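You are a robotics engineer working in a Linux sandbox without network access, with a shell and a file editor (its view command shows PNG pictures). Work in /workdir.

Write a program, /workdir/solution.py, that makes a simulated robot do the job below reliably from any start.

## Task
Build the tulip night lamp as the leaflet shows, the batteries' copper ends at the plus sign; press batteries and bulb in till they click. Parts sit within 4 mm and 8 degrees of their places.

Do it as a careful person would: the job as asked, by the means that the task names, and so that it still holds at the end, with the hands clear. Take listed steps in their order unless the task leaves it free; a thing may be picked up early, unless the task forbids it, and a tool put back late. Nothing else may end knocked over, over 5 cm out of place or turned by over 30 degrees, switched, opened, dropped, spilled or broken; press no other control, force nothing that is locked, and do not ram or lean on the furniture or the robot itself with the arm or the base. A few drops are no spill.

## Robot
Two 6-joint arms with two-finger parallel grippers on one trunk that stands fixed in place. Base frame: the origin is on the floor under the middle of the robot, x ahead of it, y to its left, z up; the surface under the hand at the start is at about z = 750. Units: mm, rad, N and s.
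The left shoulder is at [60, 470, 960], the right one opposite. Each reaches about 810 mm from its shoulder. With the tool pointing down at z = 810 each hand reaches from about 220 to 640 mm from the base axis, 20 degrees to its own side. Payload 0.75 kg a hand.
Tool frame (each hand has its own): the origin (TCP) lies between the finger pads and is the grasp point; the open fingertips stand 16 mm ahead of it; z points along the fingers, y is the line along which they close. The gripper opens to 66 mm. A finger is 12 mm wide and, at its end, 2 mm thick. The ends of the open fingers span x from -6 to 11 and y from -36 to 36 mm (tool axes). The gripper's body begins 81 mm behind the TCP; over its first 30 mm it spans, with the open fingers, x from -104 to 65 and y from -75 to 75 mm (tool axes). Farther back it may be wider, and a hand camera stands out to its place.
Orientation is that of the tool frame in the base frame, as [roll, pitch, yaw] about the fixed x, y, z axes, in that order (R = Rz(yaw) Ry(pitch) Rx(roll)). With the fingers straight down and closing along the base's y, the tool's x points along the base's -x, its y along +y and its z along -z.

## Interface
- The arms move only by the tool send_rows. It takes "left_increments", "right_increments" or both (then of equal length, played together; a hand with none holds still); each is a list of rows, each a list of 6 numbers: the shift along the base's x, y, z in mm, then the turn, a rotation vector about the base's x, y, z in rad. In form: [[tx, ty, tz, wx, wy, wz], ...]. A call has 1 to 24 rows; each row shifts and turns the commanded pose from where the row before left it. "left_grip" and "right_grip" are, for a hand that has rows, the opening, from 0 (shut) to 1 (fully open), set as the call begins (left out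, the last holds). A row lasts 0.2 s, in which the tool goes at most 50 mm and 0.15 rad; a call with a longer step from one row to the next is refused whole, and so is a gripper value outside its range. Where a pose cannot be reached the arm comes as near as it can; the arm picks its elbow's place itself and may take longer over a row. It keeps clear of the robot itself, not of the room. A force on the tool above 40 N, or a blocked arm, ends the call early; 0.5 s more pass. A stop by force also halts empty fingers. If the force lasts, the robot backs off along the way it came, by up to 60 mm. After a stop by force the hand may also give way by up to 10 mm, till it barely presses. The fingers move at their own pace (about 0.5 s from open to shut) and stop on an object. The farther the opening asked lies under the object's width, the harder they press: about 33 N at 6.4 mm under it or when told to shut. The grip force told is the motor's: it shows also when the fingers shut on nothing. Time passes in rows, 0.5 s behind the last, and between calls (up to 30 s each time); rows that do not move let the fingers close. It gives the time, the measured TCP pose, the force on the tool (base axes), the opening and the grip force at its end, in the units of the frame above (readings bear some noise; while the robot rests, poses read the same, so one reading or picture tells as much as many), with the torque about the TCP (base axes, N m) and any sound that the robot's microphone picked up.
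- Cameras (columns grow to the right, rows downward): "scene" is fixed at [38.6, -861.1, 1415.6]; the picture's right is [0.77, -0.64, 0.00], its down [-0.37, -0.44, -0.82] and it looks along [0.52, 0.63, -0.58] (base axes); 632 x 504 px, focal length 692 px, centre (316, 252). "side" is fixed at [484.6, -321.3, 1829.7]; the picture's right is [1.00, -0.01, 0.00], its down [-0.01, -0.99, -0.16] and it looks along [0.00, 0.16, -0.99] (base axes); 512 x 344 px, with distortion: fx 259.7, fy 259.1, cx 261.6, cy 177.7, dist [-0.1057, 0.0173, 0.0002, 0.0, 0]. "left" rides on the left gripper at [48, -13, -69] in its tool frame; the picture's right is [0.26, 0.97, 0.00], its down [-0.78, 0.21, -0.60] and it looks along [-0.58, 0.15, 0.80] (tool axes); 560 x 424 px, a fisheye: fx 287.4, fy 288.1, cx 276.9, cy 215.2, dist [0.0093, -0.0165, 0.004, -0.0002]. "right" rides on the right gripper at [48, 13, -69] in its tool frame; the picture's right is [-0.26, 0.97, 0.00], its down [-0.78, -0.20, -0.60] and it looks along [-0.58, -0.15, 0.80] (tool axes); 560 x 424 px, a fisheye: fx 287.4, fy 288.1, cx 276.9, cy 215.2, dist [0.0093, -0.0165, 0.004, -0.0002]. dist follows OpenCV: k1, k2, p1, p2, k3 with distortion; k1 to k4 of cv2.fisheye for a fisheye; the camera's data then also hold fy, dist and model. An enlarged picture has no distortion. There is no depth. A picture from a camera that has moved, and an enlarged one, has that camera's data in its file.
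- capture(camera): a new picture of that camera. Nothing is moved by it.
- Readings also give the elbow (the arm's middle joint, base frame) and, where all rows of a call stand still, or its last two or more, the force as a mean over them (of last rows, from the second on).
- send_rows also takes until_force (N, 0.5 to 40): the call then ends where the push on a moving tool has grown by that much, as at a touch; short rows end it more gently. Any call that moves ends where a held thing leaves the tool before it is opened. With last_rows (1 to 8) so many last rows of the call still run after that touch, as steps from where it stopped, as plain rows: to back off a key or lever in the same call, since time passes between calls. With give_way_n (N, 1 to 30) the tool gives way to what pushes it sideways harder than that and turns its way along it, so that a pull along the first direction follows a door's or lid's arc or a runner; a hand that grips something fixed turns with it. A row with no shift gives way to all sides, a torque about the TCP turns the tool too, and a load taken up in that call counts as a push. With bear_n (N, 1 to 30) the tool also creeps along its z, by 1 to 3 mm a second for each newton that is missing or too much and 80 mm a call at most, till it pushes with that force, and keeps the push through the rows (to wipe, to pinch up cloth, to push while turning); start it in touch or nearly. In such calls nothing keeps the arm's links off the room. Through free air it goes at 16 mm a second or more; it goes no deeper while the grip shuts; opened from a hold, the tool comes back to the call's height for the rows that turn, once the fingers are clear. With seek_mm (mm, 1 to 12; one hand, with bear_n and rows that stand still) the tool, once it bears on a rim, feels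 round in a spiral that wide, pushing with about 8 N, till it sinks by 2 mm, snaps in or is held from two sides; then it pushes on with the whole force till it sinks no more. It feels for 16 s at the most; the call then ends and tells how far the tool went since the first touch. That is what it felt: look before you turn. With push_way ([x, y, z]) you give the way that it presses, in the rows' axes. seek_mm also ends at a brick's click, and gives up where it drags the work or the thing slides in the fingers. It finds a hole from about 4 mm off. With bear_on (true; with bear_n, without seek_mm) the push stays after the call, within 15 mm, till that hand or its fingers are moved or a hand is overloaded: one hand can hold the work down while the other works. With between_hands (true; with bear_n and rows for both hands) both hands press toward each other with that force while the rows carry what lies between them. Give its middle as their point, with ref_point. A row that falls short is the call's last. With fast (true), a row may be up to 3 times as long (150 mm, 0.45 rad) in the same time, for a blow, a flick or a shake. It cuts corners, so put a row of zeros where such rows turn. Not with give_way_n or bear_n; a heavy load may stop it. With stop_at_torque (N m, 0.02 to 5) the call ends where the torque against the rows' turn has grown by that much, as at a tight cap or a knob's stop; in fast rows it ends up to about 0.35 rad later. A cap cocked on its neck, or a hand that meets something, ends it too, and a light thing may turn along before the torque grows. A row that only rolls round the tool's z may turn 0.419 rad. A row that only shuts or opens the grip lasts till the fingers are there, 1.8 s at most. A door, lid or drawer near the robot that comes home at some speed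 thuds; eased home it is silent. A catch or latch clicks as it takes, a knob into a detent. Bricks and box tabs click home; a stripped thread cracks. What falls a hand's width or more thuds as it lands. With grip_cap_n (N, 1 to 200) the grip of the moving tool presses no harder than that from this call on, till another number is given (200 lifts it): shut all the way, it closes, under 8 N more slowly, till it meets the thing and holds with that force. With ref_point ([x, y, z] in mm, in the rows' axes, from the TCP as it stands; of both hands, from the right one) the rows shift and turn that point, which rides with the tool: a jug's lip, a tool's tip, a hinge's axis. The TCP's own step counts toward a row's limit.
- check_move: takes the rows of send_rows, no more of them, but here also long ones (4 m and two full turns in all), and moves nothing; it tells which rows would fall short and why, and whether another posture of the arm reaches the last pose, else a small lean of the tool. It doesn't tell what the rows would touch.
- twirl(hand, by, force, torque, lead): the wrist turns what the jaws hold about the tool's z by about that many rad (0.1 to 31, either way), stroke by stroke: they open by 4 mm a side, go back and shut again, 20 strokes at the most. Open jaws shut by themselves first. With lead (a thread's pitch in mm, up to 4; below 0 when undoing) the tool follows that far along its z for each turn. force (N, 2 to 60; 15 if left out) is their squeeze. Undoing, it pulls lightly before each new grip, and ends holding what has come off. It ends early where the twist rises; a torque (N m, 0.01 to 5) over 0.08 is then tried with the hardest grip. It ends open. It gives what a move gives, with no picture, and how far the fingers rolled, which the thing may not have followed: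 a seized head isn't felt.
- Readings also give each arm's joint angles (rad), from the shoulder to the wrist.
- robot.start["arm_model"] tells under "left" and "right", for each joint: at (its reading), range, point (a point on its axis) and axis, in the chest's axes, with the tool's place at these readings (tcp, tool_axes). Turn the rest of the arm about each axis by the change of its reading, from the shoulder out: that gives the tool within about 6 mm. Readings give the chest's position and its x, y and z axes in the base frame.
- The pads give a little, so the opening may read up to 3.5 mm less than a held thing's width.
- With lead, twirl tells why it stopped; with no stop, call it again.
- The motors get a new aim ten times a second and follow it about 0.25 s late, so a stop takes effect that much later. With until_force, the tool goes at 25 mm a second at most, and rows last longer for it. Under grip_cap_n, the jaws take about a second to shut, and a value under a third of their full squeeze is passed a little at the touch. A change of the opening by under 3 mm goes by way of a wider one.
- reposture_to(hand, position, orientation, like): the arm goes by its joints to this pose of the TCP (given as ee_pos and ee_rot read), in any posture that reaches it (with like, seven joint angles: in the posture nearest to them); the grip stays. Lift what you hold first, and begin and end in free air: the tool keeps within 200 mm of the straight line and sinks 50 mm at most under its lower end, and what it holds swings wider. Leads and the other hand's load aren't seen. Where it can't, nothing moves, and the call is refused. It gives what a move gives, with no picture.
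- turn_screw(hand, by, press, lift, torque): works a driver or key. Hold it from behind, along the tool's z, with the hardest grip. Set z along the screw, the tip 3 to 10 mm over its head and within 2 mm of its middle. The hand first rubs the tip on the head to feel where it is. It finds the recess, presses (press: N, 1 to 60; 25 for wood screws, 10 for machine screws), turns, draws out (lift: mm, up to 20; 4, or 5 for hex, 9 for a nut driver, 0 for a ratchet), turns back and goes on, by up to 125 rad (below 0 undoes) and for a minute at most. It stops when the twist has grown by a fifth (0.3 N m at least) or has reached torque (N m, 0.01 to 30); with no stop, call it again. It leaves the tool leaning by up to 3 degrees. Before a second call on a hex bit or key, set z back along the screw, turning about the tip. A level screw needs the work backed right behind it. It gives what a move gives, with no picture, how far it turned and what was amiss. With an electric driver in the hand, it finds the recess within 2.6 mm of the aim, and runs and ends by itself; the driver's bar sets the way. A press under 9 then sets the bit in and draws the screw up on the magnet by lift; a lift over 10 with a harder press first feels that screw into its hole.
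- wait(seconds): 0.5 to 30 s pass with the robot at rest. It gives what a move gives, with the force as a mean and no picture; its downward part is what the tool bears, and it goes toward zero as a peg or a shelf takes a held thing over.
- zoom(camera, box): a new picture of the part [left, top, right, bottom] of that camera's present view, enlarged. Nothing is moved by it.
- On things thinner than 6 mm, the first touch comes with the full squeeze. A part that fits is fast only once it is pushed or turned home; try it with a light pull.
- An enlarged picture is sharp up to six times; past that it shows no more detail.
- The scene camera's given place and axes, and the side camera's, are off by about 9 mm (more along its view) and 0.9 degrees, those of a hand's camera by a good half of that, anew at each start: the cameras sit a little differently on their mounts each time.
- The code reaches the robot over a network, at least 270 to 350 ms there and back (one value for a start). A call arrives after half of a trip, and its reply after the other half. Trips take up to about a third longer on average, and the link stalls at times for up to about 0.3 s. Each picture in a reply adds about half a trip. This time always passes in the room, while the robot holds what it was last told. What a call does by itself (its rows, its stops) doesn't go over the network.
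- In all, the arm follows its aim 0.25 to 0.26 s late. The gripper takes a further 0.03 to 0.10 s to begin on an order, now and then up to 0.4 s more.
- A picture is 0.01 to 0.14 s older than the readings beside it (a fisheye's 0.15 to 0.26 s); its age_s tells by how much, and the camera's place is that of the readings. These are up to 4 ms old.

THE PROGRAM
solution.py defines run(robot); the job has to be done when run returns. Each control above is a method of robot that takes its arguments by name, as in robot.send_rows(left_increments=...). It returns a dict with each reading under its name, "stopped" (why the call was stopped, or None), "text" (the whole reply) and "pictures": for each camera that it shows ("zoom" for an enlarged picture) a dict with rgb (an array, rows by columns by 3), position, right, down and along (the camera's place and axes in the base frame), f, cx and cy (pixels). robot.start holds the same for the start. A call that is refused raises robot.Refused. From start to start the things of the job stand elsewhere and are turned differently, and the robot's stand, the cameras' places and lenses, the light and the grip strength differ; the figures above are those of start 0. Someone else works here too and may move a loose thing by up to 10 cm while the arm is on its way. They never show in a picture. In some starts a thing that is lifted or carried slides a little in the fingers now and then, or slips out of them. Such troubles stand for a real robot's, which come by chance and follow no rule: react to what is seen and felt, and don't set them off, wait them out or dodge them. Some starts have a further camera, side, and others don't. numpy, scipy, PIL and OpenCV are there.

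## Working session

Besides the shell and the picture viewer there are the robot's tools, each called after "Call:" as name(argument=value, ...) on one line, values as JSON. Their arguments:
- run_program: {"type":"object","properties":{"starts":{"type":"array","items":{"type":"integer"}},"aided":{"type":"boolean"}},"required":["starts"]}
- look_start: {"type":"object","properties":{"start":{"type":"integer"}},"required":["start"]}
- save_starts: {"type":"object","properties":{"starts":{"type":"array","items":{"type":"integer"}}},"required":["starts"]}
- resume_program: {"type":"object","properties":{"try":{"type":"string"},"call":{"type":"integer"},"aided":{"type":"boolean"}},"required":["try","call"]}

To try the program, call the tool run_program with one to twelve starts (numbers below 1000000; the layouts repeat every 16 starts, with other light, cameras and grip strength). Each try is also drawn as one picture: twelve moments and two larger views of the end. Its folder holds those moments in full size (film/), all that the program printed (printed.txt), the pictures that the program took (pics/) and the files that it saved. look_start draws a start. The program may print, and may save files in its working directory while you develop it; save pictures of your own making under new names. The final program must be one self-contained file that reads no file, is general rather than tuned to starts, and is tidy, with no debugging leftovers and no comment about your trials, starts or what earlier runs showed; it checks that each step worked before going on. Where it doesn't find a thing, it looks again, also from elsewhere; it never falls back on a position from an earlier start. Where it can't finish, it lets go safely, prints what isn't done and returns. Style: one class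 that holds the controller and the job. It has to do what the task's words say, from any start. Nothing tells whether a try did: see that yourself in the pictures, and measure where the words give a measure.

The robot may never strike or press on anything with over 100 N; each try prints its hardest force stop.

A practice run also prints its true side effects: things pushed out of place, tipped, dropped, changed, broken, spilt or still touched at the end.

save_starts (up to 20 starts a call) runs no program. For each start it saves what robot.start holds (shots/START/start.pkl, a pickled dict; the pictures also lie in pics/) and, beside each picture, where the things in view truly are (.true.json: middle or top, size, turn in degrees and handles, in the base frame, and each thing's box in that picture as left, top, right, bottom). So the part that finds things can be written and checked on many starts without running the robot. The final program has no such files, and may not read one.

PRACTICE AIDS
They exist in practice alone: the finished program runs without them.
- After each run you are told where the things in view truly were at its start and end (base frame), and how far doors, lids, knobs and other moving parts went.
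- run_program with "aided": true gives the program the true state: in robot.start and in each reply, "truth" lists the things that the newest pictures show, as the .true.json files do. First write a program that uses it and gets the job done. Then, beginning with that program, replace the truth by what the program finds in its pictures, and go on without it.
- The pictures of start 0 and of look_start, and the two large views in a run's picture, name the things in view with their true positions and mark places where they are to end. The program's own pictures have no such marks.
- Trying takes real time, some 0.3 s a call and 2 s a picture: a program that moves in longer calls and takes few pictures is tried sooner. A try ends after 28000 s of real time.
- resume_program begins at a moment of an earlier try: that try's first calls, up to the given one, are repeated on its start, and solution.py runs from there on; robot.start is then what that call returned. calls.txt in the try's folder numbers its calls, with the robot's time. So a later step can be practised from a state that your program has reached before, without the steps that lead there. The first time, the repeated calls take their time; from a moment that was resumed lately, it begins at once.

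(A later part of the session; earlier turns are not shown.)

```bash
cd /workdir && wc -l src/*.py && cat src/f_job.py
```

```text
  162 src/a_base.py
  134 src/b_solid.py
  137 src/c_parts.py
  299 src/d_vision.py
  161 src/e_reach.py
  838 src/f_job.py
    8 src/g_run.py
 1739 total

# ---------------------------------------------------------------- the job

ERROR_SPREADS = np.array([.012, .012, .012, .05, .05, .05, 4, 4, 4, .01, .01, .01, 5, 5, 1.5])
STOCK = {'tulip': 3, 'deck': 1, 'dome': 1, 'battery': 2, 'bulb': 1, 'ring': 1}
LOOKOUTS = {'left': (260, 70), 'right': (-520, -330, -140)}
LEAFLET_PLACES = [shifted(spin(yaw), (x, y, TABLE))
                  for x, y, yaw in product(range(760, 470, -10), range(-360, 361, 20), (-.2, -.1, 0, .1, .2))]
SURE, FAIR, GONE = .68, .55, .25
ON_TABLE = [4, 4, 3, .007, .007, .015]
LOOSE = [6, 6, 6, .1, .1, .15]
IN_HAND = [1.3, .8, 4, .04, .1, .04]


def new_thing(kind, T):
    return Record(kind=kind, shape=SHAPES[kind], T=T, seat=T, views=[], failures=[])


def middle_of(thing):
    return apply(thing.T, thing.shape.middle)


def grounded(shape, T):
    """The pose shifted so that the shape's middle is over the origin and its lowest point level with it."""
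    return shifted(T, -np.r_[apply(T, shape.middle)[:2], apply(T, shape.hull)[:, 2].min()])


def resting(shape):
    """The pose in which a part rests on a bare, level surface at the origin."""
    rest = shape.rests[-1][0]
    return grounded(shape, np.eye(4) if rest[2, 2] > .9 else rest)


def misplacement(shape, T, seat):
    """How far, in mm and degrees, a part at T is from a seat."""
    off = inv(seat) @ T
    turn = 0 if shape.turns == ROUND else abs(wrap(yaw_of(off), 2 * np.pi / shape.turns))
    return norm(off[:3, 3]), np.degrees(max(angle(off[:3, 2], Z), turn))


class LampBuilder:
    """Moves the arms, keeps track of the things on the table and builds the lamp."""

    def __init__(self, robot):
        self.robot = robot
        self.arms = [Record(name=hand, shoulder=SHOULDERS[hand], slack=np.zeros(6), error=np.zeros(15), load=None,
                            lag=np.zeros(6), parked=False) for hand in ('right', 'left')]
        self.things = [new_thing('stand', np.eye(4)), new_thing('unseen', np.eye(4))]
        self.lamp, self.sightings, self.discord, self.clicked = [], [], 0, False
        self.floor = 945.
        self.random = np.random.default_rng(0)
        self.read(robot.start)
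        for arm, other in zip(self.arms, self.arms[::-1]):
            picture = robot.start['pictures'][arm.name]
            arm.other, arm.lens, arm.size = other, lens_of(picture), picture['rgb'].shape[:2]
            arm.mount, arm.gains = inv(self.tool(arm)) @ camera_of(picture), colour_gains(picture['rgb'])

    # ------------------------------------------------------------ moving

    def read(self, reply):
        self.reply = reply
        self.clicked |= any(sound in str(reply.get('heard')) for sound in ('click', 'snap'))
        for arm in self.arms:
            arm.q, arm.gap = joints_read(arm.name, reply), reply[arm.name + '_finger_gap']
            arm.push = reply[arm.name + '_force'][2]

    def joints(self, arm):
        return arm.q + arm.error[:6]

    def tool(self, arm):
        return forward(arm.shoulder, self.joints(arm))

    def mount(self, arm):
        return arm.mount @ twist(arm.error[6:12])

    def send(self, arm, rows, gap=None, **options):
        """Plays rows on one arm, and sets its opening; gives the reason if they were stopped."""
        if gap is not None:
            options[arm.name + '_grip'] = float(np.clip(gap / OPEN, 0, 1))
        arm.parked, start = False, self.tool(arm)
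        for first in range(0, len(rows), 24):
            options[arm.name + '_increments'] = np.round(rows[first:first + 24], 5).tolist()
            self.read(self.robot.send_rows(**options))
            self.trace('send', arm, rows)
            if arm.gap < 3 or 'left the tool' in str(self.reply['stopped']):
                self.lose(arm)
            if self.reply['stopped']:
                arm.slack, arm.lag = np.zeros((2, 6))
                return self.reply['stopped']
        arm.lag = arm.lag + np.sum(rows, 0) - step_between(start, self.tool(arm))
        return None

    def follow(self, arm, path, gap=None):
        """Runs through joint angles; each joint's aim leads by its dead band, so that it does not stick."""
        q, rows = self.joints(arm), []
        aim = forward(arm.shoulder, q + arm.slack)
        for goal in path:
            moves = abs(goal - q) > 1.5e-3
            arm.slack = np.where(moves, np.sign(goal - q) * dead_band(arm.shoulder, goal), arm.slack)
            q, before = np.where(moves, goal, q), aim
            aim = forward(arm.shoulder, q + arm.slack)
            row = step_between(before, aim)
            count = int(max(norm(row[:3]) / 48, norm(row[3:]) / .145)) + 1
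            rows += [row / count] * count
        return self.send(arm, rows + [np.zeros(6)], gap)

    def line(self, arm, poses, step=10.):
        """Joint angles that take the tool along straight lines through the poses."""
        path = []
        for start, goal in zip(poses, poses[1:]):
            count = int(norm(step_between(start, goal) * [1, 1, 1, 200, 200, 200]) / step) + 1
            path += [inverse(arm.shoulder, between(start, goal, k / count)) for k in range(1, count + 1)]
        return path

    def rise(self, arm, height):
        start = self.tool(arm)
        return self.follow(arm, self.line(arm, [start, shifted(start, Z * height)]))

    def nudge(self, arm, shift):
        """Shifts the tool without turning it, which the arm does most finely."""
        count = int(norm(shift) / 6) + 1
        return self.send(arm, [np.r_[shift / count, 0, 0, 0]] * count + [np.zeros(6)])

    def glide(self, arm, goal, point, within):
        """Comes down on a slant until a point that rides with the tool is over the place where the goal puts it.

        A joint that turns back sticks at first, so a goal that has been passed is flown at anew.
        """
        rates, way = slant(arm.shoulder, goal)
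        for attempt in range(12):
            now, allowed = self.tool(arm), within * (1 + attempt / 8)
            shift = apply(goal, point) - apply(now, point)
            ahead = (inverse(arm.shoulder, shifted(now, shift - 1.5 * Z)) - self.joints(arm))[:3] / rates
            skewed = norm(step_between(now, goal)[3:]) > .026 + .003 * attempt
            if np.hypot(*shift[:2]) < allowed and -5 < shift[2] < 3 and not skewed:
                return True
            if skewed or ahead.min() < -2 * within:
                poses = [now, shifted(goal, -np.clip(ahead.max(), 20, 30) * way), shifted(goal, -8 * way)]
                stopped = self.follow(arm, self.line(arm, poses, 7))
            else:
                short = np.clip(.35 * ahead.min(), 0, 4) if norm(shift) > 5 else 0
                stopped = self.nudge(arm, shift - way * short)
            if stopped or arm.push > 9:
                break
        return False

    def sink(self, arm, goal, point, step):
        """Goes straight down to the goal in steps; gives the height above it at which something held it up."""
        arm.lag, self.clicked = np.zeros(6), False
        left = whole = apply(goal, point) - apply(self.tool(arm), point)
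        for _ in range(int(abs(whole[2]) / step) + 5):
            drop = -left[2] / np.ceil(max(-left[2], .1) / step)
            behind = .2 * min(0, whole[2] - left[2] + 30) - arm.lag[2]
            if drop < .7 or behind > (4 if arm.push > 5 else 13) or self.clicked:
                break
            stopped = self.nudge(arm, np.r_[np.clip(left[:2], -.25 * drop, .25 * drop), -drop])
            left = apply(goal, point) - apply(self.tool(arm), point)
            if stopped:
                break
        return -left[2]

    def relax(self, arm):
        """Takes back the push that has built up since the tool began to sink."""
        if arm.lag[2] < -1.5:
            self.send(arm, [-arm.lag / 3] * 3)

    def balls(self, arm, gap=None):
        """Balls that fill the gripper, at its opening or the given one, and its load."""
        balls = gripper(arm.name, round(gap or arm.gap))
        if arm.load is None:
            return balls
        skin = apply(arm.held, arm.load.shape.skin)
        return np.vstack([balls, np.c_[skin, np.ones(len(skin))]])

    def besides(self, *things):
        """Everything that stands on the table but these."""
        skip = things + tuple(arm.load for arm in self.arms)
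        return [thing for thing in self.things if all(thing is not other for other in skip)]

    def clearance(self, arm, tools, gap=None):
        """For each tool pose, the least gap between the arm with its load and everything else."""
        own = arm_balls(arm.shoulder, tools, self.balls(arm, gap))
        theirs = arm_balls(arm.other.shoulder, self.tool(arm.other)[None], self.balls(arm.other))[0]
        large, theirs = own[:, own[0, :, 3] > 8, None], theirs[theirs[:, 3] > 8]
        apart = norm(large[..., :3] - theirs[:, :3], axis=3) - large[..., 3] - theirs[:, 3]
        return np.minimum(room(own, self.besides(), self.floor).min(1), apart.min((1, 2)) - 25)

    def raised(self, arm, T, level):
        """The tool's pose lifted to a level, and drawn in as far as that takes."""
        inward = unit((arm.shoulder - T[:3, 3]) * (1, 1, 0))
        poses = np.array([shifted(T, Z * max(0, level - T[2, 3]) + inward * back) for back in range(0, 200, 10)])
        return poses[np.argmax(strain(arm.shoulder, poses) < np.inf)]

    def travel(self, arm, goal, then=(), gap=None):
        """Goes to a pose through free air, by the lowest way that keeps clear, and then along a path."""
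        ends, routes = np.array([self.tool(arm), goal]), []
        at_ends = self.clearance(arm, ends, gap)
        for level in range(790, 1200, 25):
            vias = np.array([ends[0], self.raised(arm, ends[0], level), self.raised(arm, goal, level), goal])
            vias = np.clip(inverse(arm.shoulder, vias), LOWEST - .1, HIGHEST + .1)
            path = sweep(arm.shoulder, vias, 28 if arm.load else 40) + [vias[-1]]
            tools = np.array([forward(arm.shoulder, q) for q in path])
            away = norm(tools[:, None, :3, 3] - ends[:, :3, 3], axis=2)
            wanted = np.minimum(25, (at_ends - 2 + .15 * away).min(1))
            routes.append((min(0, (self.clearance(arm, tools, gap) - wanted).min()), -level, path))
            if routes[-1][0] == 0:
                break
        return self.follow(arm, max(routes)[2] + list(then), gap)

    def fly_in(self, arm, goal, height, gap=None):
        """Travels to a height over the goal and starts down the slant toward it."""
        way = slant(arm.shoulder, goal)[1]
        poses = [shifted(goal, -24 * way + Z * max(0, height - 24)), shifted(goal, -24 * way), shifted(goal, -13 * way)]
        return self.travel(arm, poses[0], self.line(arm, poses, 14), gap)

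    def park(self, arm):
        if not arm.parked:
            self.travel(arm, pose(DOWN, (290, arm.shoulder[1] * .92, 1075)))
            arm.parked = True

    # ------------------------------------------------------------ looking

    def look(self, arm, points=None, margin=0.):
        """A view from a hand's camera: the whole of it, or enlarged on some points and a margin around them."""
        view = Record(arm=arm, q=arm.q, lens=arm.lens, T=self.tool(arm) @ self.mount(arm), tints={},
                      mask=finger_mask(arm.lens, self.mount(arm), arm.gap, arm.size))
        if points is None:
            picture = self.robot.capture(camera=arm.name)['pictures'][arm.name]
        else:
            size = np.array(arm.size[::-1])
            pixels = np.clip(pixels_of(view, points), 0, size)
            spare = arm.lens.f[0] * margin / norm(points.mean(0) - view.T[:3, 3])
            half = np.clip(np.ptp(pixels, axis=0).max() / 2 + spare, 46, 180)
            centre = np.clip((pixels.min(0) + pixels.max(0)) / 2, half, size - half)
            corners = [int(c) for c in np.r_[centre - half, centre + half]]
            picture = self.robot.zoom(camera=arm.name, box=corners)['pictures']['zoom']
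            view.lens = lens_of(picture)
            grid = np.stack(np.meshgrid(*(np.arange(n) for n in picture['rgb'].shape[1::-1])), -1)
            view.mask = sample(view.mask, project(arm.lens, rays_of(view, grid) @ view.T[:3, :3]))
        view.tone = cv2.GaussianBlur(picture['rgb'] * arm.gains, (0, 0), .6)
        self.trace('look', view)
        return view

    def look_at(self, arm, things, margin):
        return self.look(arm, np.vstack([apply(thing.T, thing.shape.hull) for thing in things]), margin)

    def hiding(self, thing=None):
        """The shapes that may hide a thing."""
        for arm in self.arms:
            if arm.load:
                arm.load.T = self.tool(arm) @ arm.held
        return [(other.shape, other.T) for other in self.things
                if other is not thing and other.kind not in ('stand', 'unseen')]

    def vantages(self, arm, point, near, far, aside=0.):
        """Free postures from which the camera sees the point past the fingers, each with its strain and its ray."""
        mount, found = self.mount(arm), []
        heading = np.arctan2(*(point - arm.shoulder)[1::-1])
        ranges = [(-2.6, 2.6), (-.5, 1.), (-.4, .4), (-aside, aside), (-.4 - aside / 4, -.35), (near, far)]
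        for yaw, tilt, lean, across, down, reach in self.random.uniform(*np.transpose(ranges), (700, 6)):
            R = rot(Z * (heading + yaw)) @ rot([lean, -tilt, 0]) @ DOWN
            ray = R @ mount[:3, :3] @ unit(np.array([across, down, 1]))
            if ray[2] < -.5:
                found.append(Record(T=pose(R, point - reach * ray - R @ mount[:3, 3]), ray=ray, reach=reach))
        tools = np.array([v.T for v in found])
        for v, q, cost in zip(found, inverse(arm.shoulder, tools), strain(arm.shoulder, tools)):
            v.q, v.cost = q, cost
        return [v for v, gap in zip(found, self.clearance(arm, tools, OPEN)) if gap > 20 and v.cost < 4]

    def survey(self, arms):
        """Yields whole views of the table from above; each further round strays more from the usual lookouts."""
        for stray, arm in product((0, .5, 1), arms):
            self.park(arm.other)
            lookouts = sorted(LOOKOUTS[arm.name], key=lambda y: abs(y - self.tool(arm)[1, 3]))
            for y, tilt in product(lookouts, (0, .3)):
                x, across, yaw = self.random.uniform(-1, 1, 3) * stray * (40, 80, .8)
                R = rot(Z * (.2 * np.arctan2(y - arm.shoulder[1], 240) + yaw)) @ rot(-Y * tilt) @ DOWN
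                self.travel(arm, pose(R, (310 + 100 * tilt + x, y + across, 1075)), gap=4)
                yield self.look(arm)

    def detect(self, view, kind, thing=None):
        """Looks closely at the likeliest unexplained patches of a kind's colour; gives the first that is one."""
        shape, others = SHAPES[kind], self.hiding(thing)
        colour, radius, patch = shape.sign
< truncated lines 294-565 >
..., hold=a.hold, gap=a.gap, cost=a.cost + b.cost + a.hold.cost + extra, final=final,
                          grasp=inv(thing.T) @ a.tool, goal=b.tool @ inv(a.hold.T))

        here, placing = self.ease(thing, thing.T, style.reach_in + 25), self.ease(thing, goal, style.hover)
        best, taking = plan(here, placing, True), taking or here
        if best.cost < 6:
            return best
        if min(way.cost for way in taking) > 5 and thing.shape.turns == ROUND and abs(thing.T[2, 2]) < .5:
            askew = [self.ease(thing, thing.T, style.reach_in + 25, skew) for skew in (-1, -.7, -.35, .35, .7, 1)]
            taking = [min(ways, key=lambda way: way.cost) for ways in zip(taking, *askew)]
        least = min(way.cost for way in taking) + min(way.cost + way.hold.cost for way in placing) + 3
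        for via in self.stopovers(thing):
            if best.cost < least + 2:
                break
            there = self.ease(thing, via, style.hover)
            best = min(best, plan(taking, there, False, plan(there, placing, True).cost + 3), key=lambda p: p.cost)
        return best

    # ------------------------------------------------------------ handling a part

    def grip(self, arm, style, gap):
        """Brings the fingers to an opening, once more if they were halted on their way."""
        for _ in range(2):
            if not self.send(arm, np.zeros((6, 6)), gap, grip_cap_n=style.squeeze):
                return

    def pick(self, thing, plan):
        """Takes hold of a part and lifts it; tells whether it is in the hand."""
        arm, hold, style = plan.arm, plan.hold, HANDLING[thing.kind]
        before, pads = thing.T, apply(inv(hold.T), hold.point)
        self.park(arm.other)
        stopped = self.fly_in(arm, shifted(thing.T @ plan.grasp, Z * style.reach_in), 30, plan.gap)
        view = self.look_at(arm, [thing], 10)
        seen = not stopped and self.track(view, thing, 4)
        if not stopped and (seen is False or max(misplacement(thing.shape, thing.T, before)) > 10):
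            return False
        bases = [other for other in self.besides(thing)
                 if room(np.r_[thing.T[:3, 3], 0], [other], 0) < 0 and self.track(view, other, 5)]
        goal = thing.T @ plan.grasp
        if seen and self.glide(arm, shifted(goal, Z * style.reach_in), pads, 1.) and self.sink(arm, goal, pads, 10) < 3:
            thing.views = []
            self.grip(arm, style, hold.width * style.shut)
            if -3 < hold.width - arm.gap < style.give:
                held = inv(self.tool(arm)) @ goal @ inv(hold.T)
                arm.load, arm.held = thing, shifted(held, -Y * apply(held, hold.point)[1])
                self.lift(arm, bases)
                self.aim(arm, hold)
                if arm.load:
                    return True
            self.send(arm, np.zeros((4, 6)), plan.gap)
        thing.failures.append(plan)
        self.rise(arm, 40)
        return False

    def lift(self, arm, bases):
        """Lifts the part in the hand, and puts it back if one of the bases on which it stood comes along.

        A standing tulip is first set upright, or it would jam in its hole.
        """
        start, T = self.tool(arm), self.tool(arm) @ arm.held
        upright = swung(start, apply(T, Z * 10), np.cross(T[:3, 2], Z) * (arm.load.kind == 'tulip' and T[2, 2] > .9))
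        self.follow(arm, self.line(arm, [start, upright, shifted(upright, Z * 45)]))
        if arm.load and bases:
            self.hiding()
            view = self.look_at(arm, [arm.load], 10)
            if any(self.track(view, base, 5) is False for base in bases):
                self.follow(arm, self.line(arm, [self.tool(arm), upright]))
                self.lose(arm)

    def lose(self, arm):
        """Notes that the part has left the hand; it is taken to be on its seat or on the table, whichever is below."""
        if arm.load is None:
            return
        thing, arm.load = arm.load, None
        thing.T = self.tool(arm) @ arm.held
        if norm((thing.T - thing.seat)[:2, 3]) < 10:
            thing.T = thing.seat
        else:
            thing.T = shifted(grounded(thing.shape, thing.T), np.r_[middle_of(thing)[:2], TABLE])
        self.trace('lost', thing.kind, thing.T[:3, 3])

    def measure(self, arm, hold, view):
        """Measures the part in the hand; tells whether it was recognised.

        If its outline fits badly, it is sought as if it had slid or swung between the fingers.
        """
        thing, shape = arm.load, arm.load.shape
        others = self.hiding(thing)
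        if HANDLING[thing.kind].soft:
            shape = squashed(shape, arm.held[1, :3], np.clip(arm.gap / hold.width, .4, 1))
        pinch, across = apply(thing.T, hold.point), self.tool(arm)[:3, 1]
        pivot = pose(frame(arm.held[2, :3] - thing.T[2, :3], arm.held[0, :3]), hold.point)
        results = [fit([view], shape, thing.T, 4, IN_HAND, others, pivot)]
        if results[0].share < .85:
            starts = [shifted(swung(thing.T, pinch, across * a), Z * z) for a in (-.06, .06) for z in (-6, 0, 6)]
            results += [fit([view], shape, T, 5, IN_HAND, others, pivot) for T in starts]
        if max(result.share for result in results) < SURE:
            starts = search(view, shape, [swung(thing.T, pinch, across * a) for a in np.arange(-8, 9) * .08], 9, 3)
            results += [fit([view], shape, T, 4, LOOSE, others, pivot) for T in starts]
        result = max(results, key=lambda r: r.share + r.even + .14 * (r is results[0]))
        self.trace('fit', 'held' if result is results[0] else 'slid', thing, result)
        if result.share > .5:
            thing.T = onto_stem_end(view, result.T, pinch, others) if thing.kind == 'tulip' else result.T
            arm.held = inv(self.tool(arm)) @ thing.T
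            self.trace('tip', thing.T[:3, 3] - result.T[:3, 3])
        return result.share > .5

    def aim(self, arm, hold, anchor=None, error=2.5):
        """Looks at the part in the hand and at the anchor below it; tells whether both are where they should be.

        An anchor that is hard to see is trusted, and one that is gone is sought with the free hand. For a lightly
        held part that is not recognised the fingers feel, by shutting further.
        """
        if arm.load is None:
            return False
        self.hiding()
        view, style = self.look_at(arm, [arm.load] + [anchor] * bool(anchor), 8), HANDLING[arm.load.kind]
        if anchor and self.track(view, anchor, error) is False:
            self.rise(arm, style.hover)
            self.find_lamp(arm)
        elif self.measure(arm, hold, view):
            return True
        elif style.shut:
            self.grip(arm, style, 0)
            self.grip(arm, style, hold.width * style.shut)
        return False

    def press(self, arm, point, most):
        """Presses down at a point that rides with the tool, harder and harder until it clicks."""
        J = jacobian(arm.shoulder, self.joints(arm), apply(self.tool(arm), point))
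        row = jacobian(arm.shoulder, self.joints(arm)) @ (J.T @ np.r_[-2.5 * Z, 0, 0, 0] / STIFFNESS)
        for _ in range(0, most, 5):
            if self.clicked or self.send(arm, [row, row, np.zeros(6)]):
                break

    def place(self, thing, plan, anchor):
        """Carries the part in the hand to its goal and lets go; tells whether it got there, else lays it down.

        The goal is a seat on the anchor or, with no anchor, a spot on the table.
        """
        arm, hold, style = plan.arm, plan.hold, HANDLING[thing.kind]
        seat = inv(anchor.T) @ plan.goal if anchor else plan.goal

        def goal(height):
            return shifted((anchor.T @ seat if anchor else seat) @ inv(arm.held), Z * height)

        def lead():
            return apply(arm.held, np.zeros(3) if anchor else thing.shape.middle)

        def over_spot():
            stopped = self.fly_in(arm, goal(style.entry), 30)
            self.aim(arm, hold)
            return not stopped and arm.load and self.glide(arm, goal(style.entry), lead(), 3)

        def over_seat():
            top = style.mouth or style.entry
            if self.fly_in(arm, goal(top), style.hover - top) or not self.aim(arm, hold, anchor, 5):
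                return False
            if style.mouth and not (self.glide(arm, goal(top), lead(), 3)
                                    and self.sink(arm, goal(style.entry + 20), lead(), 16) < 3
                                    and self.aim(arm, hold, anchor, 4)):
                return False
            return (self.glide(arm, goal(style.entry + 7), lead(), 3) and self.aim(arm, hold, anchor)
                    and self.glide(arm, goal(style.entry), lead(), style.within))

        for attempt in range(4):
            if over_seat() if anchor else over_spot():
                left = self.sink(arm, goal(style.stop), lead(), 6) + style.stop
                self.trace('sunk', left)
                if anchor and left < style.entry - 5:
                    self.press(arm, lead(), style.push)
                self.relax(arm)
                known = self.clicked or self.aim(arm, hold, anchor) or arm.load and not anchor
                shift, turn = misplacement(thing.shape, self.tool(arm) @ arm.held, goal(0) @ arm.held)
                self.trace('seated', known, shift, turn, self.clicked)
                if self.clicked or known and turn < 10 and shift < (6 if not anchor else 1.5 if style.push else 4):
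                    self.let_go(arm, thing, hold.gap)
                    return True
            self.rise(arm, max(0, goal(style.hover)[2, 3] - self.tool(arm)[2, 3]))
            if arm.load is None:
                return False
            if anchor and attempt == 1:
                self.find_lamp(arm)
        thing.failures.append(plan)
        self.set_down(arm)
        return False

    def let_go(self, arm, thing, gap):
        arm.load, thing.T = None, self.tool(arm) @ arm.held
        self.send(arm, np.zeros((4, 6)), gap)
        self.rise(arm, HANDLING[thing.kind].reach_in + 25)

    def set_down(self, arm):
        """Lays the part in the hand on a free spot, the way it rests there if the hold allows that, and lets go."""
        thing, now = arm.load, grounded(arm.load.shape, self.tool(arm) @ arm.held)
        at_rest = [via @ turn for via in self.stopovers(thing) for turn in spins(thing.shape.turns)]
        as_is = [shifted(turn @ now, spot) for spot in self.free_spots(thing) for turn in spins(6)]
        tools = np.array(at_rest + as_is) @ inv(arm.held)
        gaps = room(arm_balls(arm.shoulder, tools, gripper(arm.name, round(arm.gap) + 10)), self.besides()).min(1)
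        costs = strain(arm.shoulder, tools) - np.minimum(gaps, 2) + 9 * (abs(tools[:, 2, 1]) > .45)
        costs[len(at_rest):] += 6
        goal, lead = tools[costs.argmin()], apply(arm.held, thing.shape.middle)
        self.fly_in(arm, shifted(goal, 12 * Z), 40)
        self.sink(arm, shifted(goal, -12 * Z), lead, 5)
        self.relax(arm)
        self.let_go(arm, thing, min(OPEN, arm.gap + 24))

    def install(self, thing, anchor, seat):
        """Brings a part to its seat, given in the anchor's frame, and checks that it sits there."""
        for _ in range(8):
            thing.seat = anchor.T @ seat
            self.find(thing)
            if self.sits(thing, anchor.T @ seat):
                thing.views = []
                return self.lamp.append(thing)
            plan = self.choose(thing, anchor.T @ seat)
            self.trace('plan', thing, plan)
            if plan.cost == np.inf:
                raise RuntimeError(f'the {thing.kind} is out of reach')
            if self.pick(thing, plan) and self.place(thing, plan, anchor if plan.final else None) and plan.final:
                thing.T = anchor.T @ seat
                view = self.look_at(plan.arm, [thing, anchor], 8)
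                seen = self.track(view, anchor, 3) is not False and self.track(view, thing, 4)
                self.trace('checked', seen, *misplacement(thing.shape, thing.T, anchor.T @ seat))
                if self.clicked or seen and self.sits(thing, anchor.T @ seat):
                    thing.T = anchor.T @ seat if self.clicked else thing.T
                    return self.lamp.append(thing)
        raise RuntimeError(f'the {thing.kind} is not in its place')

    def sits(self, thing, seat):
        shift, turn = misplacement(thing.shape, thing.T, seat)
        return shift < (2 if HANDLING[thing.kind].push else 4) and turn < 7

    def make_room(self, thing, goal, coming):
        """Moves a part elsewhere if it could hardly be taken once a thing that is yet to come stands there."""
        for _ in range(3):
            taking = self.ease(thing, thing.T, HANDLING[thing.kind].reach_in + 25)
            self.things.append(coming)
            later = self.ease(thing, thing.T, HANDLING[thing.kind].reach_in + 25)
            cramped = min(way.cost for way in later) > min(way.cost for way in taking) + 3
            plan = cramped and self.choose(thing, goal, taking)
            self.things.pop()
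            if not plan or plan.final:
                return
            if thing.views and self.pick(thing, plan) and self.place(thing, plan, None):
                return
            self.find(thing)

    # ------------------------------------------------------------ the leaflet's steps

    def loose(self, kind):
        """The part of a kind that is farthest from the foot and not yet in the lamp."""
        parts = [thing for thing in self.of_kind(kind) if not self.built(thing)]
        return max(parts, key=lambda thing: norm(middle_of(thing) - middle_of(self.foot)))

    def build(self):
        self.take_stock()
        for y in (-21, 21):
            self.install(self.loose('battery'), self.foot, pose(frame(X, Z), (0, y, 19.2)))
        deck, dome, ring = (self.loose(kind) for kind in ('deck', 'dome', 'ring'))
        self.install(deck, self.foot, pose(p=Z * 30))
        self.foot.kind, self.foot.shape = 'lamp', SHAPES['lamp']
        self.install(self.loose('bulb'), deck, pose(p=Z * 10))
        for hole in sorted(DECK_HOLES, key=lambda hole: -norm(apply(deck.T, hole) - SHOULDERS['right'])):
            self.install(self.loose('tulip'), deck, pose(p=hole + Z * 6))
        coming = new_thing('dome', self.foot.T @ pose(p=Z * 34.7))
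        self.make_room(ring, coming.T @ pose(p=Z * 143), coming)
        self.install(dome, self.foot, pose(p=Z * 34.7))
        dome.T = pose(frame(dome.T[:3, 2], self.foot.T[:3, 0]), dome.T[:3, 3])
        self.install(ring, dome, pose(p=Z * 143))

    def retire(self):
        """Sets down whatever is still held, and takes the hands away."""
        for arm in self.arms:
            if arm.load:
                self.set_down(arm)
            self.park(arm)

    def undone(self):
        return [kind for kind, count in STOCK.items() if sum(part.kind == kind for part in self.lamp) < count]

    def trace(self, *what):
        pass
```

```bash
cd /workdir && cat src/a_base.py src/c_parts.py src/g_run.py
```

```text
"""Builds the tulip night lamp: batteries, deck, bulb, tulips, dome and bow ring go onto the foot.

Each hand first calibrates its joints and camera on things of known shape. Every part is then found by
its colour, posed by fitting its outline, gripped, measured again in the hand and steered to its place.
Lengths are in mm, angles in rad, and poses are 4 x 4 matrices in the base frame.
"""
from functools import lru_cache
from itertools import product
from types import SimpleNamespace as Record

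import cv2
import numpy as np
from numpy.linalg import inv, norm
from scipy.linalg import block_diag
from scipy.optimize import least_squares
from scipy.spatial import ConvexHull
from scipy.spatial.transform import Rotation

# ---------------------------------------------------------------- poses

X, Y, Z = np.eye(3)
DOWN = np.diag([-1., 1., -1.])
TABLE = 750.


def unit(v):
    return v / (norm(v, axis=-1, keepdims=True) + 1e-12)


def rot(vector):
    return cv2.Rodrigues(np.asarray(vector, float))[0]


def rotvec(R):
    return Rotation.from_matrix(R).as_rotvec()


def pose(R=np.eye(3), p=(0, 0, 0)):
    T = np.eye(4)
    T[:3, :3], T[:3, 3] = R, p
    return T


def apply(T, points):
    return np.asarray(points, float) @ T[:3, :3].T + T[:3, 3]


def shifted(T, by):
    return T + pose(np.eye(3), by) - np.eye(4)


def swung(T, point, by):
    """The pose turned about a point by a rotation vector."""
    return pose(rot(by), point) @ shifted(T, -point)


def twist(x):
    """The pose of six numbers: a shift and a rotation vector."""
    return pose(rot(x[3:]), x[:3])


def untwist(T):
    return np.r_[T[:3, 3], rotvec(T[:3, :3])]


def step_between(A, B):
    """The shift and the turn, in the base's axes, that take one pose to the other."""
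    return np.r_[B[:3, 3] - A[:3, 3], rotvec(B[:3, :3] @ A[:3, :3].T)]


def between(A, B, share):
    step = step_between(A, B) * share
    return pose(rot(step[3:]) @ A[:3, :3], A[:3, 3] + step[:3])


def spin(by):
    return pose(rot(Z * by))


def spins(count, period=2 * np.pi):
    return [spin(period * k / count) for k in range(count)]


def frame(z, x=X):
    """The rotation with that z axis whose x axis is nearest to x."""
    z = unit(np.asarray(z, float))
    y = np.cross(z, x)
    y = unit(y if norm(y) > 1e-6 else np.cross(z, Y + Z / 2))
    return np.stack([np.cross(y, z), y, z], 1)


def angle(a, b):
    return np.arccos(np.clip(unit(a) @ unit(b), -1, 1))


def yaw_of(T):
    return np.arctan2(T[1, 0], T[0, 0])


def wrap(a, period=2 * np.pi):
    return (a + period / 2) % period - period / 2


# ---------------------------------------------------------------- the arms

SHOULDERS = {'right': np.array([60., -470., 960.]), 'left': np.array([60., 470., 960.])}
JOINT_SIGNS = {'right': np.ones(6), 'left': np.array([-1, 1, 1, -1, 1, -1])}
UPPER_ARM, FOREARM, HAND = np.array([59.55, 0., 300.]), 300., 199.7
FLANGE = np.array([[0., 0., 1.], [0., 1., 0.], [-1., 0., 0.]])
LOWEST = np.array([-1.9, -1.2, .3, -2.7, .2, -2.95])
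HIGHEST = np.array([1.9, 1.15, 2.85, 2.7, 2.1, 2.95])
STIFFNESS = np.array([150, 270, 220, 45, 135, 45]) * 1000.


def chain(shoulder, q):
    """The tool's pose at the joint angles q, with each joint's axis and a point on it."""
    waist = rot(Z * q[0])
    elbow = shoulder + waist @ rot(Y * q[1]) @ UPPER_ARM
    forearm = waist @ rot(Y * (q[1] + q[2] - np.pi / 2))
    wrist = elbow + forearm[:, 0] * FOREARM
    rolled = forearm @ rot(X * q[3])
    flange = rolled @ rot(Y * q[4]) @ rot(X * q[5])
    axes = np.array([Z, waist[:, 1], waist[:, 1], forearm[:, 0], rolled[:, 1], flange[:, 0]])
    points = np.array([shoulder, shoulder, elbow, wrist, wrist, wrist])
    return pose(flange @ FLANGE, wrist + flange[:, 0] * HAND), axes, points


def forward(shoulder, q):
    return chain(shoulder, q)[0]


def jacobian(shoulder, q, point=None):
    """How a point that rides with the tool, and the tool's axes, move with each joint."""
    T, axes, points = chain(shoulder, q)
    return np.vstack([np.cross(axes, (T[:3, 3] if point is None else point) - points).T, axes.T])


def inverse(shoulder, T):
    """The joint angles for a tool pose, or for many, elbow up; a pose out of reach gives a stretched arm."""
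    x, y, z = np.moveaxis(T[..., :3, 3] - HAND * T[..., :3, 2] - shoulder, -1, 0)
    upper = norm(UPPER_ARM)
    d = np.clip(np.sqrt(x * x + y * y + z * z), 30, upper + FOREARM - .01)
    rise = np.arctan2(z, np.hypot(x, y))
    at_shoulder = np.arccos((upper ** 2 + d * d - FOREARM ** 2) / (2 * upper * d))
    at_wrist = np.arccos((FOREARM ** 2 + d * d - upper ** 2) / (2 * FOREARM * d))
    q0 = np.arctan2(y, x)
    q1 = np.pi / 2 - rise - at_shoulder - np.arctan2(UPPER_ARM[0], UPPER_ARM[2])
    q2 = np.pi / 2 - q1 - rise + at_wrist
    forearm = Rotation.from_euler('ZY', np.stack([q0, at_wrist - rise], -1)).as_matrix()
    M = np.swapaxes(forearm, -1, -2) @ T[..., :3, :3] @ FLANGE.T
    return np.stack([q0, q1, q2, np.arctan2(M[..., 1, 0], -M[..., 2, 0]), np.arccos(np.clip(M[..., 0, 0], -1, 1)),
                     np.arctan2(M[..., 0, 1], M[..., 0, 2])], -1)


def joints_read(hand, reply):
    """The joint angles that best agree with both the coarse joint readings and the finer pose reading."""
    q = np.delete(reply[hand + '_joint angles'], 2) * JOINT_SIGNS[hand]
    told = pose(Rotation.from_euler('xyz', reply[hand + '_ee_rot']).as_matrix(), reply[hand + '_ee_pos'])
    weights = 1 / np.array([.12, .12, .12, .002, .002, .002])
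    system = np.vstack([jacobian(SHOULDERS[hand], q) * weights[:, None], np.eye(6) / .00053])
    miss = step_between(forward(SHOULDERS[hand], q), told)
    return q + np.linalg.lstsq(system, np.r_[miss * weights, np.zeros(6)], rcond=None)[0]

# ---------------------------------------------------------------- the things on the table

ROUND = 36
PLUS = (35.3, 2.6, 10.7)
RACK = np.array([(x, 41, 8) for x in (-75, 0, 75)])
DECK_HOLES = [rot(Z * a) @ X * 20.1 for a in np.radians([90, 210, 330])]


def solid(pieces, step=2., fuzz=0., turns=1, sign=None, rests=(), marks=(), headings=1):
    """A shape, and what tells it in a picture.

    step spaces the points of its outline and fuzz tells how ragged its pink edges are. It looks the same after
    each of so many turns about z. sign is the colour, radius and place of its most telling patch, rests are
    the ways it can lie on the table, each with the number of headings to try, and marks are coloured points
    that tell which of so many headings it has.
    """
    skin = []
    for part in pieces:
        sides = zip(part.corners, np.roll(part.corners, -1, 0))
        a, b = np.vstack([part.corners] + [spread(start, end, 15) for start, end in sides]).T
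        if part.kind == 'lathe':
            skin += [apply(part.T @ turn, np.c_[a, 0 * a, b]) for turn in spins(12)]
        else:
            skin += [apply(part.T, np.c_[a, b, 0 * a + z]) for z in (0, part.height)]
    skin = np.vstack(skin)
    hull = skin[ConvexHull(skin).vertices]
    skin = skin[np.unique(np.round(skin / 8), axis=0, return_index=True)[1]]
    middle = (hull.min(0) + hull.max(0)) / 2
    return Record(pieces=pieces, step=step, fuzz=fuzz, turns=turns, sign=sign, rests=rests, marks=marks,
                  headings=headings, skin=skin, hull=hull, middle=middle, squash=np.eye(3),
                  radius=norm(hull - middle, axis=1).max())


def squashed(shape, way, share):
    """The shape pressed together along a direction, to a share of its width."""
    return Record(**{**vars(shape), 'squash': np.eye(3) - (1 - share) * np.outer(way, way)})


def standing(height, headings):
    return pose(p=Z * height), headings


def lying(height, rise):
    return pose(frame([np.cos(rise), 0, np.sin(rise)], Z), Z * height), 24


def foot_wall(colour):
    rim = [(66, 2.5), (66, 40.8), (64, 43), (58.9, 43), (56.9, 41.4)]
    inside = [(56.9, 30), (52.5, 30), (52.5, 10.7), (0, 10.7), (0, 0), (63.5, 0)]
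    return lathe([(r, z, colour) for r, z in rim] + [(r, z, None) for r, z in inside])


def foot_shape():
    pieces = [foot_wall('wood')]
    for y in (-21, 21):
        pieces.append(box((-26.1, y - 3.9, 10.7), (26.1, y + 3.9, 12.2), 'black'))
        for end in (-1, 1):
            pieces.append(box((26.1 * end, y - 7.2, 10.7), (28.9 * end, y + 7.2, 23.4), 'black'))
            pieces += [box((17.3 * end, y + 7.8 * side, 10.7), (22.7 * end, y + 9.9 * side, 20.9), 'black')
                       for side in (-1, 1)]
    arm = np.array([(5.4, -2), (5.4, 2), (2, 2)])
    plus = np.vstack([arm @ rot(Z * k * np.pi / 2)[:2, :2].T for k in range(4)]) + PLUS[:2]
    strips = [(x, y, 12.2) for x in (-12, -4, 4, 12) for y in (-21, 21)]
    return solid(pieces + [prism(plus, 'red', .2, pose(p=Z * 10.7))], sign=('wood', 60, Z * 30),
                 rests=[standing(0, 1)], marks=[('black', strips), ('red', [PLUS] * 8)], headings=120)


def closed_foot_shape():
    """The foot once the deck hides its inside; its wood looks pale through the dome."""
    return solid([foot_wall('pale')], turns=ROUND, sign=('wood', 60, Z * 30), rests=[standing(0, 1)])


def board_shape():
    pegs = [box((x - 3, y - 1.5, 8), (x + 3, y + 1.5, 14), None) for x in (-90, -50, -15, 25) for y in (-41, -60)]
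    pieces = [box((-120, -85, 0), (120, 85, 8), 'wood', False), box((-87, 29, 8), (87, 53, 28), 'wood'),
              box((73, -62, 8), (97, -38, 22), 'wood'), box((67, -10, 8), (83, 6, 16), None)]
    return solid(pieces + pegs, 4., sign=('wood', 95, Z * 8), rests=[standing(0, 24)],
                 marks=[('pink', [hole + 91 * Z for hole in RACK])], headings=2)


def leaflet_shape():
    slope = pose(frame([-.84, 0, .55], -Y))
    hem = piece('prism', [(-140, 0, 'white'), (140, 0, 'white'), (140, 120, None), (-140, 120, 'white')], slope, .5)
    return solid([hem, prism([(2, 0), (243, 0), (243, 352), (232, 352)], None, 280, pose(rot(X * np.pi / 2), Y * 140))], 6.)


def deck_shape():
    body = lathe([(2.2, 0, None), (56.1, 0, 'green'), (56.1, 4, 'green'), (27.8, 4, 'green'), (27.8, 24, 'green'),
                  (27, 24, None), (26, 24, None), (26, 17, None), (14, 17, None), (14, 24, None), (13, 24, 'green'),
                  (7.2, 24, 'gold'), (4.5, 24, 'green'), (2.2, 20.7, 'hole')])
    bush = [(2.2, 17, None), (6, 17, None), (6, 24, None), (4.3, 24, 'green'), (2.2, 20.7, 'hole')]
    return solid([body] + [lathe(bush, pose(p=hole)) for hole in DECK_HOLES], turns=3, sign=('green', 50, Z * 10),
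                 rests=[standing(4, 1)], marks=[('hole', [hole + Z * 21.5 for hole in DECK_HOLES])], headings=40)


def battery_shape():
    return solid([lathe([(0, -25, 'teal'), (6.7, -25, 'teal'), (7.05, -24.6, 'teal'), (7.05, 9.1, 'copper'),
                         (7.05, 23.2, 'copper'), (6.7, 23.6, 'any'), (0, 23.6, None)])],
                 1., turns=ROUND, sign=('teal', 10, Z * -8), rests=[lying(10, 0)])


def bulb_shape():
    return solid([lathe([(0, 0, 'gold'), (.9, 0, 'gold'), (2.05, 2, 'gold'), (2.05, 14.1, 'white'),
                         (6.45, 14.1, 'white'), (6.45, 25.9, 'white'), (5.9, 25.9, 'cream'), (8, 31.5, 'cream'),
                         (8, 40.4, 'cream'), (5, 45.2, 'cream'), (0, 45.2, None)])],
                 1., turns=ROUND, sign=('cream', 8, Z * 35), rests=[lying(8, .09)])


def tulip_shape():
    head = [(3.9, 75), (8.8, 80), (11.3, 85), (12.4, 91), (11.2, 97), (9.8, 102), (8.2, 105)]
    stem = [(0, 0), (.6, 0), (1.95, 2.5), (1.95, 69)]
    return solid([lathe([(r, z, 'stem') for r, z in stem] + [(r, z, 'pink') for r, z in head] + [(0, 105, None)])],
                 1., 1.2, ROUND, sign=('pink', 13, Z * 91), rests=[standing(7, 1), lying(4, .11)])


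def dome_shape():
    crown = [(55.5 * np.cos(a), 85.5 + 55.5 * np.sin(a), 'glass') for a in np.linspace(0, 1.08, 6)]
    return solid([lathe([(0, 0, None), (55.5, 0, 'glass')] + crown + [(15, 138.9, None), (0, 138.9, None)]),
                  lathe([(0, 139, 'wood'), (15, 139, 'wood'), (15, 142.7, 'wood'), (7.9, 142.7, 'wood'),
                         (7.9, 165.1, 'wood'), (5.8, 168, 'wood'), (0, 168, None)])],
                 turns=ROUND, sign=('knob', 13, Z * 150), rests=[(pose(rot(Y * .08), Z * 7), 8)])


def ring_shape():
    a = np.arange(16) * np.pi / 8
    loops = [prism(np.c_[x + 10.65 * np.cos(a), 9 + 7.5 * np.sin(a)], 'pink', 12.05,
                   pose(rot(X * np.pi / 2), Y * -11.65)) for x in (-11.8, 11.8)]
    tube = lathe([(8.75, 0, 'pink'), (13.55, 0, 'pink'), (13.55, 14, 'pink'), (8.75, 14, 'pink')], merges=True)
    return solid([tube] + loops, 1., sign=('pink', 20, (0, -8, 10)), rests=[standing(4, 24)])


SHAPES = {'foot': foot_shape(), 'lamp': closed_foot_shape(), 'board': board_shape(), 'deck': deck_shape(),
          'battery': battery_shape(), 'bulb': bulb_shape(), 'tulip': tulip_shape(), 'dome': dome_shape(),
          'ring': ring_shape(), 'leaflet': leaflet_shape(),
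          'stand': solid([box((-300, -560, 0), (190, 560, 835), None)]),
          'unseen': solid([box((620, -500, 0), (900, 500, 1150), None)])}

def run(robot):
    builder = LampBuilder(robot)
    try:
        builder.build()
    except (RuntimeError, robot.Refused) as trouble:
        print(f'Stopped: {trouble}. Not in the lamp: {", ".join(builder.undone())}.')
    builder.retire()
```

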